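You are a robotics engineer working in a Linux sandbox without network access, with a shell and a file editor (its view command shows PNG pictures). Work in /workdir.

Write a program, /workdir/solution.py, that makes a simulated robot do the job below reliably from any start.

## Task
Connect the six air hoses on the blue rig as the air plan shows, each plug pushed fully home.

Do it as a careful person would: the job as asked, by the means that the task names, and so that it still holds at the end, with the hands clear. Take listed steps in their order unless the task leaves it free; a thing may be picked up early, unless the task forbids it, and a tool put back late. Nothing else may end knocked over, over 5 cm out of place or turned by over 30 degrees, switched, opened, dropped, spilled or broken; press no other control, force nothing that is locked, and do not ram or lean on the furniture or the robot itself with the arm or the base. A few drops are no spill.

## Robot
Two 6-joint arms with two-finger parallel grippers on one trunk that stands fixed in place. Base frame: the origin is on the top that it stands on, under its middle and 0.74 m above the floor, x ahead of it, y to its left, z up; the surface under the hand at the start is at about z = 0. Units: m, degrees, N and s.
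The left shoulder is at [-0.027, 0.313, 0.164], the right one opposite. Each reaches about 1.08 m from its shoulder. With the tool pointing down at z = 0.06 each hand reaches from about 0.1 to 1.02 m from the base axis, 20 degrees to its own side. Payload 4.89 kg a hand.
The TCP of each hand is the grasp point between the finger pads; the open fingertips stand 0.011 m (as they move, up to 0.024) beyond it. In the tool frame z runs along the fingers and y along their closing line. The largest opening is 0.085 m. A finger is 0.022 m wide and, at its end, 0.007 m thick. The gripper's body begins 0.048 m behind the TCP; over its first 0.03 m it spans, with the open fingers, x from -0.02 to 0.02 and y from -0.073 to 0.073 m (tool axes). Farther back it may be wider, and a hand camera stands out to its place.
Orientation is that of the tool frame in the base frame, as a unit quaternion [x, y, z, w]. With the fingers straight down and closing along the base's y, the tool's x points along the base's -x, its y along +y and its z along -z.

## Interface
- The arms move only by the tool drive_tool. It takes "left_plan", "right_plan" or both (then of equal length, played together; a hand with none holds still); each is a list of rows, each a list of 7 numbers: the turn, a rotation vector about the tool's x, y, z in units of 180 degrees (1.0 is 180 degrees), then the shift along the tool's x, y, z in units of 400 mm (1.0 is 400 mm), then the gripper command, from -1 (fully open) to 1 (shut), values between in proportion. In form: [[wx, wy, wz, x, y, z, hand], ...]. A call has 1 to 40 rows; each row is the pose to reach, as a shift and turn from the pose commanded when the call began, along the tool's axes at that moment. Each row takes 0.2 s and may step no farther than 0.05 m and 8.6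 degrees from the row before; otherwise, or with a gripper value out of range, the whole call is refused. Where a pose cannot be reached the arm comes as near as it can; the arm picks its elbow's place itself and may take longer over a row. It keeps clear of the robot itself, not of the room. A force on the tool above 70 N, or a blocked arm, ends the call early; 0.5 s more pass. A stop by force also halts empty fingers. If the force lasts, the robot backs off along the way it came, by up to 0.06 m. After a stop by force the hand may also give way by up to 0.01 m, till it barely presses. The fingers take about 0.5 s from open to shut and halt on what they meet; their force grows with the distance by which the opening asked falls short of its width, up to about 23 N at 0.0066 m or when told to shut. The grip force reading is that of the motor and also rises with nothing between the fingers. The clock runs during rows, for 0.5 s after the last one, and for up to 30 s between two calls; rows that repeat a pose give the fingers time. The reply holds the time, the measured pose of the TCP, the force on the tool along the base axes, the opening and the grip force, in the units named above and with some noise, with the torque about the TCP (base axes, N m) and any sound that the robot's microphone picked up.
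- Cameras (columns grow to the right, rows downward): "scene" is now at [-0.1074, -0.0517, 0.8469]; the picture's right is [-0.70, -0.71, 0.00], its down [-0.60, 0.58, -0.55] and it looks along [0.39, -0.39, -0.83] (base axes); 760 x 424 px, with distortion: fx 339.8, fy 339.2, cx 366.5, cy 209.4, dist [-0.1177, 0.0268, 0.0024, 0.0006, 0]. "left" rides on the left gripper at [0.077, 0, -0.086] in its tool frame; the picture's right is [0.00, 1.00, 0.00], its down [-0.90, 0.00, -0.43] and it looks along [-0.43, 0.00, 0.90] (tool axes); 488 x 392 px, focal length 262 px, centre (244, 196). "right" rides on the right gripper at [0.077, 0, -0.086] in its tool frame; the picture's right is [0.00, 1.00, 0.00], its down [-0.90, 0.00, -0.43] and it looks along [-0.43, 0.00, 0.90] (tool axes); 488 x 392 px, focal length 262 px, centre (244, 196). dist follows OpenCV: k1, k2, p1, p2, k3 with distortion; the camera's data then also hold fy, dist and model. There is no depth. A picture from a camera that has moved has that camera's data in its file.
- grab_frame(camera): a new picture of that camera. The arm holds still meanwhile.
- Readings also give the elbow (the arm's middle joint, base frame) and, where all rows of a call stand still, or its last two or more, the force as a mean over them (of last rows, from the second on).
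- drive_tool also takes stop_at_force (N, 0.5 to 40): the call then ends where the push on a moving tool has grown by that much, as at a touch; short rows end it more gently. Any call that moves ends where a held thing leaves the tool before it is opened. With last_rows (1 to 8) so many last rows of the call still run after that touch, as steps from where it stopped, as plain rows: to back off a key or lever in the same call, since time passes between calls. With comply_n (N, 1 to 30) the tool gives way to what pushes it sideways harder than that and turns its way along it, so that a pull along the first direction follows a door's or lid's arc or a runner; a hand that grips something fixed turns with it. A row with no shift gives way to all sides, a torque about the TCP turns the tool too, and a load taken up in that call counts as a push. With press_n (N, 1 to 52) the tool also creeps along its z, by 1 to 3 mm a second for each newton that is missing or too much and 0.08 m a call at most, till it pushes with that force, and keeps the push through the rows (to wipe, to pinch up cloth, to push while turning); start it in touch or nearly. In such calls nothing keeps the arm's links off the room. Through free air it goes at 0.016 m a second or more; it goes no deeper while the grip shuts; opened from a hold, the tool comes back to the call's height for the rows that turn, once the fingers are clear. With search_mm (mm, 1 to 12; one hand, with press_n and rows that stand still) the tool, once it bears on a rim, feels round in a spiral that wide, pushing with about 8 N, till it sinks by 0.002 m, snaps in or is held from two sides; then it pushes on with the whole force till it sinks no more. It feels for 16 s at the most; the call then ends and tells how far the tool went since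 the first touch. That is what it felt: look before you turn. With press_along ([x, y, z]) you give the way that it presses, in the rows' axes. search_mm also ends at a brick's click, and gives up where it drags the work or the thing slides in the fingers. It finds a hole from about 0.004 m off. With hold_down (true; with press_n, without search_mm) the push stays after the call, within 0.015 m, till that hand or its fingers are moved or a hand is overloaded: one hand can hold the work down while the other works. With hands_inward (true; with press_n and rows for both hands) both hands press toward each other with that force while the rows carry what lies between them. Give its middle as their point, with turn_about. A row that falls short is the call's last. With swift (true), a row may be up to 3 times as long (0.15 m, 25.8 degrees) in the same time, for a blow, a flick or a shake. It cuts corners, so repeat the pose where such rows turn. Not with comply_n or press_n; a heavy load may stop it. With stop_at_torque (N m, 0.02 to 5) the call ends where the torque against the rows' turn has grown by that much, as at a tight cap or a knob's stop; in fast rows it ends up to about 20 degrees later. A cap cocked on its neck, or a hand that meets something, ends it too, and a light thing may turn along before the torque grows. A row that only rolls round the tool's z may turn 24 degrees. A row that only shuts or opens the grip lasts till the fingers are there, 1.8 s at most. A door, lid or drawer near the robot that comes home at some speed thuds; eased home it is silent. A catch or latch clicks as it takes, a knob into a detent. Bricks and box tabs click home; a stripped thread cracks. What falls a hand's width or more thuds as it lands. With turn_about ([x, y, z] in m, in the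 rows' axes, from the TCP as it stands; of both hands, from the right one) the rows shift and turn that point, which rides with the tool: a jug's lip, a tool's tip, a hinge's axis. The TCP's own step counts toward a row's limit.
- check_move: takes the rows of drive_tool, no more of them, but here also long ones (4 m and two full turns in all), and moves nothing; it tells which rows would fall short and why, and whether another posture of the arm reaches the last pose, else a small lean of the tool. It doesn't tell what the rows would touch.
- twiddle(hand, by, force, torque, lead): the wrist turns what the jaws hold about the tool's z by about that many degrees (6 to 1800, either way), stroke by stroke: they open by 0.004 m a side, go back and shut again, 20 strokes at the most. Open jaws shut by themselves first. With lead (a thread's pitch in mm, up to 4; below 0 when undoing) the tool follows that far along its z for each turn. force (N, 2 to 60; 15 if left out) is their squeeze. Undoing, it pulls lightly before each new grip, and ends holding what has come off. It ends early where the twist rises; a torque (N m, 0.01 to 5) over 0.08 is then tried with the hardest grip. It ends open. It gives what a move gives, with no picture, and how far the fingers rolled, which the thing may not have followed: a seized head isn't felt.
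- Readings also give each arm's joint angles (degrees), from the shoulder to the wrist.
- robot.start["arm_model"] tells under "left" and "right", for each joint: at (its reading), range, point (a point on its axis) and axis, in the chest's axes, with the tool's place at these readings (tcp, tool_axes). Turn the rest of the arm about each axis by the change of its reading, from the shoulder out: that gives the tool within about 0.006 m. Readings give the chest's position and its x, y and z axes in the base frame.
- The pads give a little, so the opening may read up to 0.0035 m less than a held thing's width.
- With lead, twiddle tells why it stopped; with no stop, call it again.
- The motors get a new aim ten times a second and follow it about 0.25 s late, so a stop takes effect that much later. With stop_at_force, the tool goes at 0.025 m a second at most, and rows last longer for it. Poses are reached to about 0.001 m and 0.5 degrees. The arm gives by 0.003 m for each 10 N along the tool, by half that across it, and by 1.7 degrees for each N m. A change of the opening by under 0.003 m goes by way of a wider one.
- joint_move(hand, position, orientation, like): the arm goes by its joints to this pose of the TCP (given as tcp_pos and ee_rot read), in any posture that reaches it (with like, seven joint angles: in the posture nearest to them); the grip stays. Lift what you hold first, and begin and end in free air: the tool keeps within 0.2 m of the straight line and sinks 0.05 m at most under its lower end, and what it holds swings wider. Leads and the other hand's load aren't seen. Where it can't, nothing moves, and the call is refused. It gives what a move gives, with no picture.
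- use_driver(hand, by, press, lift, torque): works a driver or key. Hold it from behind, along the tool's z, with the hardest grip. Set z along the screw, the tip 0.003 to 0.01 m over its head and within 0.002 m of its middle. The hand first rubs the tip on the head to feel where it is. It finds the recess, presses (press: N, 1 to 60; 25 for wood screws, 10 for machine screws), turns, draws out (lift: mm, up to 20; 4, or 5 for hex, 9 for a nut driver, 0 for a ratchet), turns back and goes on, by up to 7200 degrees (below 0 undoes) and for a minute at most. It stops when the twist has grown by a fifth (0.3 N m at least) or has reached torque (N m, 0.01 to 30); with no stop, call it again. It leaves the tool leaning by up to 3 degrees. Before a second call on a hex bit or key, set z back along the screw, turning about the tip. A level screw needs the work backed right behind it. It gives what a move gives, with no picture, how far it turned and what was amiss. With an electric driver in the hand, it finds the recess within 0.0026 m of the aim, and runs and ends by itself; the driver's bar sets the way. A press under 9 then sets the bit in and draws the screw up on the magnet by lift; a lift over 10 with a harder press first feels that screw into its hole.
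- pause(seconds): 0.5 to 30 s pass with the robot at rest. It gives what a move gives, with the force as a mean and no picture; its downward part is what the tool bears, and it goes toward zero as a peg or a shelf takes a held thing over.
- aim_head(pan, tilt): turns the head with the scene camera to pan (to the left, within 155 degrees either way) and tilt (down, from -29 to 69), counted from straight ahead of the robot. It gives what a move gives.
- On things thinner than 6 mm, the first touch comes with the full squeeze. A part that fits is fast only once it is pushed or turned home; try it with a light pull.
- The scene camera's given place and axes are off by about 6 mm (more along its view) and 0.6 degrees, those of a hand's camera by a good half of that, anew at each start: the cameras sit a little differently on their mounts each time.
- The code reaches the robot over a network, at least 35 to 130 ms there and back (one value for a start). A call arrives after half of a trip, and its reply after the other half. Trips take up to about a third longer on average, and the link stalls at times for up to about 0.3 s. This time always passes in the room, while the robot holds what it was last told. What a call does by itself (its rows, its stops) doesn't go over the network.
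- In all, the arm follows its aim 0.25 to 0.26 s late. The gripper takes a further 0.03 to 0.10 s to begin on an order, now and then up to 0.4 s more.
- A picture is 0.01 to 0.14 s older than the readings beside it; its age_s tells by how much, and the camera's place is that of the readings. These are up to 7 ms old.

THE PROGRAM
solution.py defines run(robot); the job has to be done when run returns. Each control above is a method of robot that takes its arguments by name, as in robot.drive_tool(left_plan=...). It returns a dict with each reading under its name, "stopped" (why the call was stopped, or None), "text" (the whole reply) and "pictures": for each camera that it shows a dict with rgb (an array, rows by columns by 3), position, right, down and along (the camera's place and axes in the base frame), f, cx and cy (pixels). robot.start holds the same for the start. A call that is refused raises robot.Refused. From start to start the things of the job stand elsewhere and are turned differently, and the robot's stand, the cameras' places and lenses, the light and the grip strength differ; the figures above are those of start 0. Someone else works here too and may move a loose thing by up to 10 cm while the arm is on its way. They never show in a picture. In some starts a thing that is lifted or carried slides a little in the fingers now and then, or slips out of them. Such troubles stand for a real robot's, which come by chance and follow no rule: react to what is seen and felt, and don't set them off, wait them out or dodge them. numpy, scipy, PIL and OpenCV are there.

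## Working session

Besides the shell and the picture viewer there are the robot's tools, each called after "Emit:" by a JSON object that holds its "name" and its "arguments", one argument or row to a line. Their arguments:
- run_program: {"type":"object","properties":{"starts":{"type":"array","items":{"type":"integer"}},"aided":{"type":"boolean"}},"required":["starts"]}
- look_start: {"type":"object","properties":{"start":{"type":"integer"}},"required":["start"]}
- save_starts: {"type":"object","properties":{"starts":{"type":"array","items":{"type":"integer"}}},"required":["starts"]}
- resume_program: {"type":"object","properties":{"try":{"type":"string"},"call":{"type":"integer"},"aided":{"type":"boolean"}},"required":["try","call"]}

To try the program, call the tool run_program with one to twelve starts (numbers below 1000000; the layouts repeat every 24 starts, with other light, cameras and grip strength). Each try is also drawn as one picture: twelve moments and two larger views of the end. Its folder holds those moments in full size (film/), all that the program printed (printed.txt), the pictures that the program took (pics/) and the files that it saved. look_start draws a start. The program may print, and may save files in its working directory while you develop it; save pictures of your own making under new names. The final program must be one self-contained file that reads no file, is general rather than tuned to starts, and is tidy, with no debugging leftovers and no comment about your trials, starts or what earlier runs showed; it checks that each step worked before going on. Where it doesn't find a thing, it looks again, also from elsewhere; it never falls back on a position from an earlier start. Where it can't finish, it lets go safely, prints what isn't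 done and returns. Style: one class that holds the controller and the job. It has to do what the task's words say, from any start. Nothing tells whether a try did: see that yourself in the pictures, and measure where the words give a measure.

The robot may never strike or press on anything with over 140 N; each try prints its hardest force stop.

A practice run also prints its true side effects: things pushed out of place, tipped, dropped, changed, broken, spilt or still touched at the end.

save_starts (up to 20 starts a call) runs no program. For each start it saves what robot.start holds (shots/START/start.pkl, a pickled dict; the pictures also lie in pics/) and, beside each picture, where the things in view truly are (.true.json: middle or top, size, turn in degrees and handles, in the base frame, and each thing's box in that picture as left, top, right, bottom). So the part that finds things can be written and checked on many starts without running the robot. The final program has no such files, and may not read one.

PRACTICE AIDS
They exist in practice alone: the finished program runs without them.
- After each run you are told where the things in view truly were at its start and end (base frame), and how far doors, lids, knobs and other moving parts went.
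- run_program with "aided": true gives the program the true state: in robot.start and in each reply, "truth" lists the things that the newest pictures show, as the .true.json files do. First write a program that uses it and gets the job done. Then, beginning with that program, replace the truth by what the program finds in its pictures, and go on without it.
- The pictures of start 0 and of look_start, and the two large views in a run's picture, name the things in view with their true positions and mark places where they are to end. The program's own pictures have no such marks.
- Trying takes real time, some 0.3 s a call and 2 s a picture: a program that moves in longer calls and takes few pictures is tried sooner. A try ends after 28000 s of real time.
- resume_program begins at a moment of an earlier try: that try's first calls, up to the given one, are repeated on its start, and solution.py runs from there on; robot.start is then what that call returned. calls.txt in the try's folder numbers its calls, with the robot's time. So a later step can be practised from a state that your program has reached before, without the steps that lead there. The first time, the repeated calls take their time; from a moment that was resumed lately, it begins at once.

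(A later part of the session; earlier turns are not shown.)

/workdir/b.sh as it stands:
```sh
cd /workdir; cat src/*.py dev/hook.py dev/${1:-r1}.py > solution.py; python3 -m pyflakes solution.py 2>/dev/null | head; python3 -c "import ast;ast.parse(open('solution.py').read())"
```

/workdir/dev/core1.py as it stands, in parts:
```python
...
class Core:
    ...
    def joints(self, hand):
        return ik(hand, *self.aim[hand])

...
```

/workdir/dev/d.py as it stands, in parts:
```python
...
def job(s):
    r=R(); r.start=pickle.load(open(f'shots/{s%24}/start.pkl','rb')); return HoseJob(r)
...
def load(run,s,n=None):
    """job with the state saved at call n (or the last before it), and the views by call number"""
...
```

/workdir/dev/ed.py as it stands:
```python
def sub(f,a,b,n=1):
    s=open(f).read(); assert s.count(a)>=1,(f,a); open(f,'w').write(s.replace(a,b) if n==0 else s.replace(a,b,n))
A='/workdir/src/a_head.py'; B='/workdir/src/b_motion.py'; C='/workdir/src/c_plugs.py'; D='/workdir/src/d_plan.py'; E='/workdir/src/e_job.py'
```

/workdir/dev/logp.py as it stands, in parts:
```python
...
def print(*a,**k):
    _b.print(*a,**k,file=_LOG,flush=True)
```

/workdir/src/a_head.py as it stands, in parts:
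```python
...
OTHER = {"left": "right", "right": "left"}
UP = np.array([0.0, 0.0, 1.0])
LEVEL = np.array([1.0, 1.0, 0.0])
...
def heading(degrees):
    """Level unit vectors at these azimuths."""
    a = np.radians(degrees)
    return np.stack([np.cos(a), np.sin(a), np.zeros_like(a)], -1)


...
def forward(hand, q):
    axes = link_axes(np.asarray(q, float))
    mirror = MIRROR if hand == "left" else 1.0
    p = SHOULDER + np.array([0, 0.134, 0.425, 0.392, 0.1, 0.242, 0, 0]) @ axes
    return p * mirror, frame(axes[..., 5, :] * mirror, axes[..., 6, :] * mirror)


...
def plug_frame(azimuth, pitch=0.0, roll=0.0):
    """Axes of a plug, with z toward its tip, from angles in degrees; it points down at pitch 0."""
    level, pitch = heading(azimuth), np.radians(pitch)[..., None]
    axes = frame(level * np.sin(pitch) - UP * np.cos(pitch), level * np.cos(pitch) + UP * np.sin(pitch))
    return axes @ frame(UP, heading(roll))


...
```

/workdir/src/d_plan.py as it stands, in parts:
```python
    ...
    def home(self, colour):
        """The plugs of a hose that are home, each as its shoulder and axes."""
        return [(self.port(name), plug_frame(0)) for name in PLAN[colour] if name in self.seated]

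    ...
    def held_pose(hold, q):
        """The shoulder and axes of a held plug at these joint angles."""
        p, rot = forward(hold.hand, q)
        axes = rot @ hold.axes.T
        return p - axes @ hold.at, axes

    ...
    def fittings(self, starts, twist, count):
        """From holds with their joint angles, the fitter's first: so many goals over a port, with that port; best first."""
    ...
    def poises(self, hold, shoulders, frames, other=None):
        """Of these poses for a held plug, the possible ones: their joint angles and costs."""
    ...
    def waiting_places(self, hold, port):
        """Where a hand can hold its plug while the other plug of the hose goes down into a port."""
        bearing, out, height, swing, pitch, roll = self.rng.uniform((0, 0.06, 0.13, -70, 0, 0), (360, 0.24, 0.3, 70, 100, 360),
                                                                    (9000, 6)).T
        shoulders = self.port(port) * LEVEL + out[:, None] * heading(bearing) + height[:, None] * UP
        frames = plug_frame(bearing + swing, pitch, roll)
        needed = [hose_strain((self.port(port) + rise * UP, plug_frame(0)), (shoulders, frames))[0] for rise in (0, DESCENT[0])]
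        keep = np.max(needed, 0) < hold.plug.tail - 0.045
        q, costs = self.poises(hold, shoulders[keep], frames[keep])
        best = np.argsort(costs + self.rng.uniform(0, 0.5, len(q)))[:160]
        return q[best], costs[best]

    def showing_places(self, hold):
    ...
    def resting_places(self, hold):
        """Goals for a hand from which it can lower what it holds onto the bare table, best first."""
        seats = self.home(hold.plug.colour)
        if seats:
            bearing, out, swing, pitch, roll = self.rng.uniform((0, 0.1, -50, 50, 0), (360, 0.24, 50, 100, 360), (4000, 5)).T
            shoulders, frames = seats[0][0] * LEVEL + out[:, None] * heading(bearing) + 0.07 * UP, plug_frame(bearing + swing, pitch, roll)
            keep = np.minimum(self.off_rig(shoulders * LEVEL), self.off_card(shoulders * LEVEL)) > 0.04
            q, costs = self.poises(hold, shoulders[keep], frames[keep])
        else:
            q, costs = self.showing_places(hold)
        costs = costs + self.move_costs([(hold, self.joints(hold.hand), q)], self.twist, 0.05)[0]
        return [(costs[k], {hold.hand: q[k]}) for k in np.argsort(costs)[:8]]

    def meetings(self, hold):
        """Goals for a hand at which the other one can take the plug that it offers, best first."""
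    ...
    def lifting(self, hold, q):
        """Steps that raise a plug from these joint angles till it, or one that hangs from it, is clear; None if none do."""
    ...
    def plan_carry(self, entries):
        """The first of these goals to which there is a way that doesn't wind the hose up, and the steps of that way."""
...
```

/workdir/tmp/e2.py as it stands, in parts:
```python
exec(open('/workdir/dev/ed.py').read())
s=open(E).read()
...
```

Emit:
{"name": "run_program", "arguments": {
  "starts": [0,3,8,12,11],
  "aided": true
}}

```text
start 0: the program ran to its end; ended at 276 s after 105 calls; force stops 0; side effects: none; picture: runs/044_start0/film.png
truly, at the start (base frame, m): blue air hose middle [0.415, -0.853, 0.008]; blue hose plug middle [0.305, -0.837, 0.008], turned -88.0 degrees; blue hose plug middle [0.31, -0.879, 0.007], turned -88.0 degrees; black air hose middle [0.412, -0.353, 0.004]; black hose plug middle [0.306, -0.326, 0.007], turned -92.0 degrees; black hose plug middle [0.304, -0.372, 0.007], turned -92.0 degrees; green air hose middle [0.285, -0.188, 0.004]; green hose plug middle [0.178, -0.167, 0.007], turned -89.0 degrees; green hose plug middle [0.179, -0.213, 0.007], turned -89.0 degrees; yellow air hose middle [0.278, -0.849, 0.007]; yellow hose plug middle [0.172, -0.833, 0.007], turned -56.0 degrees; yellow hose plug middle [0.199, -0.872, 0.007], turned -54.0 degrees; orange air hose middle [0.4, -0.817, 0.006]; orange hose plug middle [0.309, -0.76, 0.007], turned -110.0 degrees; orange hose plug middle [0.296, -0.788, 0.007], turned -117.0 degrees; red air hose middle [0.29, -0.277, 0.004]
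truly, at the end (base frame, m): blue air hose middle [0.439, -0.949, 0.01]; blue hose plug middle [0.312, -0.878, 0.007], turned -113.0 degrees; blue hose plug middle [0.399, -1.075, 0.007], turned -37.0 degrees; black air hose middle [0.412, -0.353, 0.004]; black hose plug middle [0.306, -0.326, 0.007], turned -92.0 degrees; black hose plug middle [0.304, -0.372, 0.007], turned -92.0 degrees; green air hose middle [0.285, -0.188, 0.004]; green hose plug middle [0.178, -0.167, 0.007], turned -89.0 degrees; green hose plug middle [0.179, -0.213, 0.007], turned -89.0 degrees; yellow air hose middle [0.285, -0.882, 0.006]; yellow hose plug middle [0.188, -0.841, 0.007], turned -69.0 degrees; yellow hose plug middle [0.205, -0.876, 0.007], turned -73.0 degrees; orange air hose middle [0.403, -0.89, 0.006]; orange hose plug middle [0.346, -0.796, 0.007], turned -137.0 degrees; orange hose plug middle [0.309, -0.833, 0.007], turned -134.0 degrees; red air hose middle [0.29, -0.277, 0.004]
the blue hose was missed; trying again

start 3: the program ran to its end; ended at 226 s after 86 calls; force stops 0; side effects: none; picture: runs/044_start3/film.png
truly, at the start (base frame, m): blue air hose middle [0.305, -0.674, 0.004]; blue hose plug middle [0.204, -0.631, 0.007], turned -101.0 degrees; blue hose plug middle [0.195, -0.676, 0.007], turned -101.0 degrees; black air hose middle [0.48, -0.146, 0.007]; black hose plug middle [0.373, -0.123, 0.007], turned -90.0 degrees; black hose plug middle [0.374, -0.169, 0.007], turned -90.0 degrees; green air hose middle [0.272, 0.008, 0.008]; green hose plug middle [0.165, -0.003, 0.007], turned -73.0 degrees; green hose plug middle [0.178, -0.047, 0.007], turned -73.0 degrees; yellow air hose middle [0.389, -0.737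, 0.004]; yellow hose plug middle [0.279, -0.735, 0.007], turned -79.0 degrees; yellow hose plug middle [0.288, -0.78, 0.007], turned -79.0 degrees; orange air hose middle [0.353, -0.553, 0.004]; orange hose plug middle [0.245, -0.539, 0.007], turned -85.0 degrees; orange hose plug middle [0.248, -0.585, 0.007], turned -85.0 degrees; red air hose middle [0.378, -0.011, 0.004]
truly, at the end (base frame, m): blue air hose middle [0.305, -0.674, 0.004]; blue hose plug middle [0.204, -0.631, 0.007], turned -101.0 degrees; blue hose plug middle [0.195, -0.676, 0.007], turned -101.0 degrees; black air hose middle [0.487, -0.057, 0.005]; black hose plug middle [0.382, -0.062, 0.007], turned -78.0 degrees; black hose plug middle [0.383, -0.087, 0.007], turned -77.0 degrees; green air hose middle [0.272, 0.008, 0.008]; green hose plug middle [0.165, -0.003, 0.007], turned -73.0 degrees; green hose plug middle [0.178, -0.047, 0.007], turned -73.0 degrees; yellow air hose middle [0.389, -0.737, 0.004]; yellow hose plug middle [0.279, -0.735, 0.007], turned -79.0 degrees; yellow hose plug middle [0.288, -0.78, 0.007], turned -79.0 degrees; orange air hose middle [0.353, -0.553, 0.004]; orange hose plug middle [0.245, -0.539, 0.007], turned -85.0 degrees; orange hose plug middle [0.248, -0.585, 0.007], turned -85.0 degrees; red air hose middle [0.378, -0.011, 0.004]

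start 8: the program ran to its end; ended at 211 s after 87 calls; force stops 0; side effects: none; picture: runs/044_start8/film.png
truly, at the start (base frame, m): blue air hose middle [0.427, -0.286, 0.007]; blue hose plug middle [0.319, -0.276, 0.007], turned -83.0 degrees; blue hose plug middle [0.322, -0.324, 0.007], turned -81.0 degrees; black air hose middle [0.194, 0.086, 0.043]; black hose plug middle [0.11, 0.127, 0.007], turned -104.0 degrees; black hose plug middle [0.099, 0.083, 0.007], turned -105.0 degrees; green air hose middle [0.219, 0.313, 0.004]; yellow air hose middle [0.408, -0.425, 0.004]; yellow hose plug middle [0.303, -0.395, 0.007], turned -94.0 degrees; yellow hose plug middle [0.3, -0.441, 0.007], turned -94.0 degrees; orange air hose middle [0.184, -0.139, 0.007]; orange hose plug middle [0.086, -0.084, 0.007], turned -89.0 degrees; orange hose plug middle [0.087, -0.13, 0.007], turned -89.0 degrees; red air hose middle [0.379, 0.275, 0.004]; red hose plug middle [0.27, 0.29, 0.007], turned -86.0 degrees; red hose plug middle [0.274, 0.244, 0.007], turned -86.0 degrees
truly, at the end (base frame, m): blue air hose middle [0.443, -0.36, 0.005]; blue hose plug middle [0.33, -0.35, 0.007], turned -88.0 degrees; blue hose plug middle [0.345, -0.402, 0.007], turned -81.0 degrees; black air hose middle [0.194, 0.086, 0.043]; black hose plug middle [0.11, 0.127, 0.007], turned -104.0 degrees; black hose plug middle [0.099, 0.083, 0.007], turned -105.0 degrees; green air hose middle [0.219, 0.313, 0.004]; green hose plug middle [0.111, 0.323, 0.007], turned -86.0 degrees; green hose plug middle [0.114, 0.277, 0.007], turned -86.0 degrees; yellow air hose middle [0.405, -0.428, 0.004]; yellow hose plug middle [0.298, -0.418, 0.007], turned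 -84.0 degrees; yellow hose plug middle [0.299, -0.441, 0.007], turned -95.0 degrees; orange air hose middle [0.184, -0.139, 0.007]; orange hose plug middle [0.086, -0.084, 0.007], turned -89.0 degrees; orange hose plug middle [0.087, -0.13, 0.007], turned -89.0 degrees; red air hose middle [0.379, 0.275, 0.004]

start 12: the program ran to its end; ended at 227 s after 94 calls; force stops 0; side effects: none; picture: runs/044_start12/film.png
truly, at the start (base frame, m): blue air hose middle [0.199, -0.281, 0.005]; blue hose plug middle [0.09, -0.259, 0.007], turned -88.0 degrees; blue hose plug middle [0.095, -0.318, 0.007], turned -83.0 degrees; black air hose middle [0.072, 0.14, 0.013]; black hose plug middle [0.006, 0.132, 0.007], turned -109.0 degrees; black hose plug middle [-0.008, 0.088, 0.007], turned -108.0 degrees; green air hose middle [0.29, 0.396, 0.004]; yellow air hose middle [0.088, -0.261, 0.004]; yellow hose plug middle [-0.021, -0.272, 0.007], turned -72.0 degrees; orange air hose middle [0.313, -0.253, 0.005]; orange hose plug middle [0.218, -0.192, 0.007], turned -110.0 degrees; orange hose plug middle [0.2, -0.261, 0.013], turned -98.0 degrees; red air hose middle [0.288, 0.265, 0.009]; red hose plug middle [0.18, 0.276, 0.007], turned -83.0 degrees; red hose plug middle [0.182, 0.236, 0.007], turned -86.0 degrees; air plan middle [0.448, 0.059, 0.133], turned -89.0 degrees
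truly, at the end (base frame, m): blue air hose middle [0.199, -0.281, 0.005]; blue hose plug middle [0.09, -0.259, 0.007], turned -88.0 degrees; blue hose plug middle [0.095, -0.318, 0.007], turned -83.0 degrees; black air hose middle [0.072, 0.14, 0.013]; black hose plug middle [0.006, 0.132, 0.007], turned -109.0 degrees; black hose plug middle [-0.008, 0.088, 0.007], turned -108.0 degrees; green air hose middle [0.29, 0.397, 0.004]; green hose plug middle [0.196, 0.452, 0.007], turned -109.0 degrees; green hose plug middle [0.182, 0.413, 0.007], turned -110.0 degrees; yellow air hose middle [0.088, -0.261, 0.004]; yellow hose plug middle [-0.021, -0.272, 0.007], turned -72.0 degrees; yellow hose plug middle [-0.007, -0.315, 0.007], turned -73.0 degrees; orange air hose middle [0.313, -0.253, 0.005]; orange hose plug middle [0.218, -0.192, 0.007], turned -110.0 degrees; orange hose plug middle [0.2, -0.261, 0.013], turned -98.0 degrees; red air hose middle [0.305, 0.348, 0.01]

start 11: the program ran to its end; ended at 188 s after 87 calls; force stops 0; side effects: none; picture: runs/044_start11/film.png
truly, at the start (base frame, m): blue air hose middle [0.255, -0.595, 0.004]; blue hose plug middle [0.174, -0.517, 0.007], turned -113.0 degrees; blue hose plug middle [0.156, -0.56, 0.007], turned -113.0 degrees; black air hose middle [0.219, -0.188, 0.024]; black hose plug middle [0.147, -0.244, 0.007], turned -68.0 degrees; black hose plug middle [0.175, -0.273, 0.007], turned -64.0 degrees; green air hose middle [0.469, 0.086, 0.004]; green hose plug middle [0.36, 0.086, 0.007], turned -78.0 degrees; green hose plug middle [0.37, 0.041, 0.007], turned -78.0 degrees; yellow air hose middle [0.286, -0.723, 0.004]; yellow hose plug middle [0.186, -0.678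, 0.007], turned -102.0 degrees; yellow hose plug middle [0.176, -0.723, 0.007], turned -102.0 degrees; orange air hose middle [0.419, -0.557, 0.004]; orange hose plug middle [0.31, -0.544, 0.007], turned -85.0 degrees; orange hose plug middle [0.314, -0.588, 0.007], turned -86.0 degrees; red air hose middle [0.381, -0.15, 0.004]
truly, at the end (base frame, m): blue air hose middle [0.255, -0.595, 0.004]; blue hose plug middle [0.174, -0.517, 0.007], turned -113.0 degrees; black air hose middle [0.219, -0.188, 0.024]; black hose plug middle [0.147, -0.244, 0.007], turned -68.0 degrees; black hose plug middle [0.175, -0.273, 0.007], turned -64.0 degrees; green air hose middle [0.469, 0.086, 0.004]; green hose plug middle [0.36, 0.086, 0.007], turned -78.0 degrees; green hose plug middle [0.37, 0.041, 0.007], turned -78.0 degrees; orange air hose middle [0.419, -0.557, 0.004]; orange hose plug middle [0.31, -0.544, 0.007], turned -85.0 degrees; orange hose plug middle [0.314, -0.588, 0.007], turned -86.0 degrees; red air hose middle [0.381, -0.15, 0.004]; red hose plug middle [0.311, -0.065, 0.007], turned -128.0 degrees; red hose plug middle [0.282, -0.101, 0.007], turned -128.0 degrees; air plan middle [0.58, -0.328, 0.133], turned -88.0 degrees
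no way to take the orange hose at the card; trying again
no way to take the orange hose at the card; trying again
no way to take the orange hose at the card; trying again
no way to take the orange hose at the card; trying again
no way to take the orange hose at the card; trying again
```

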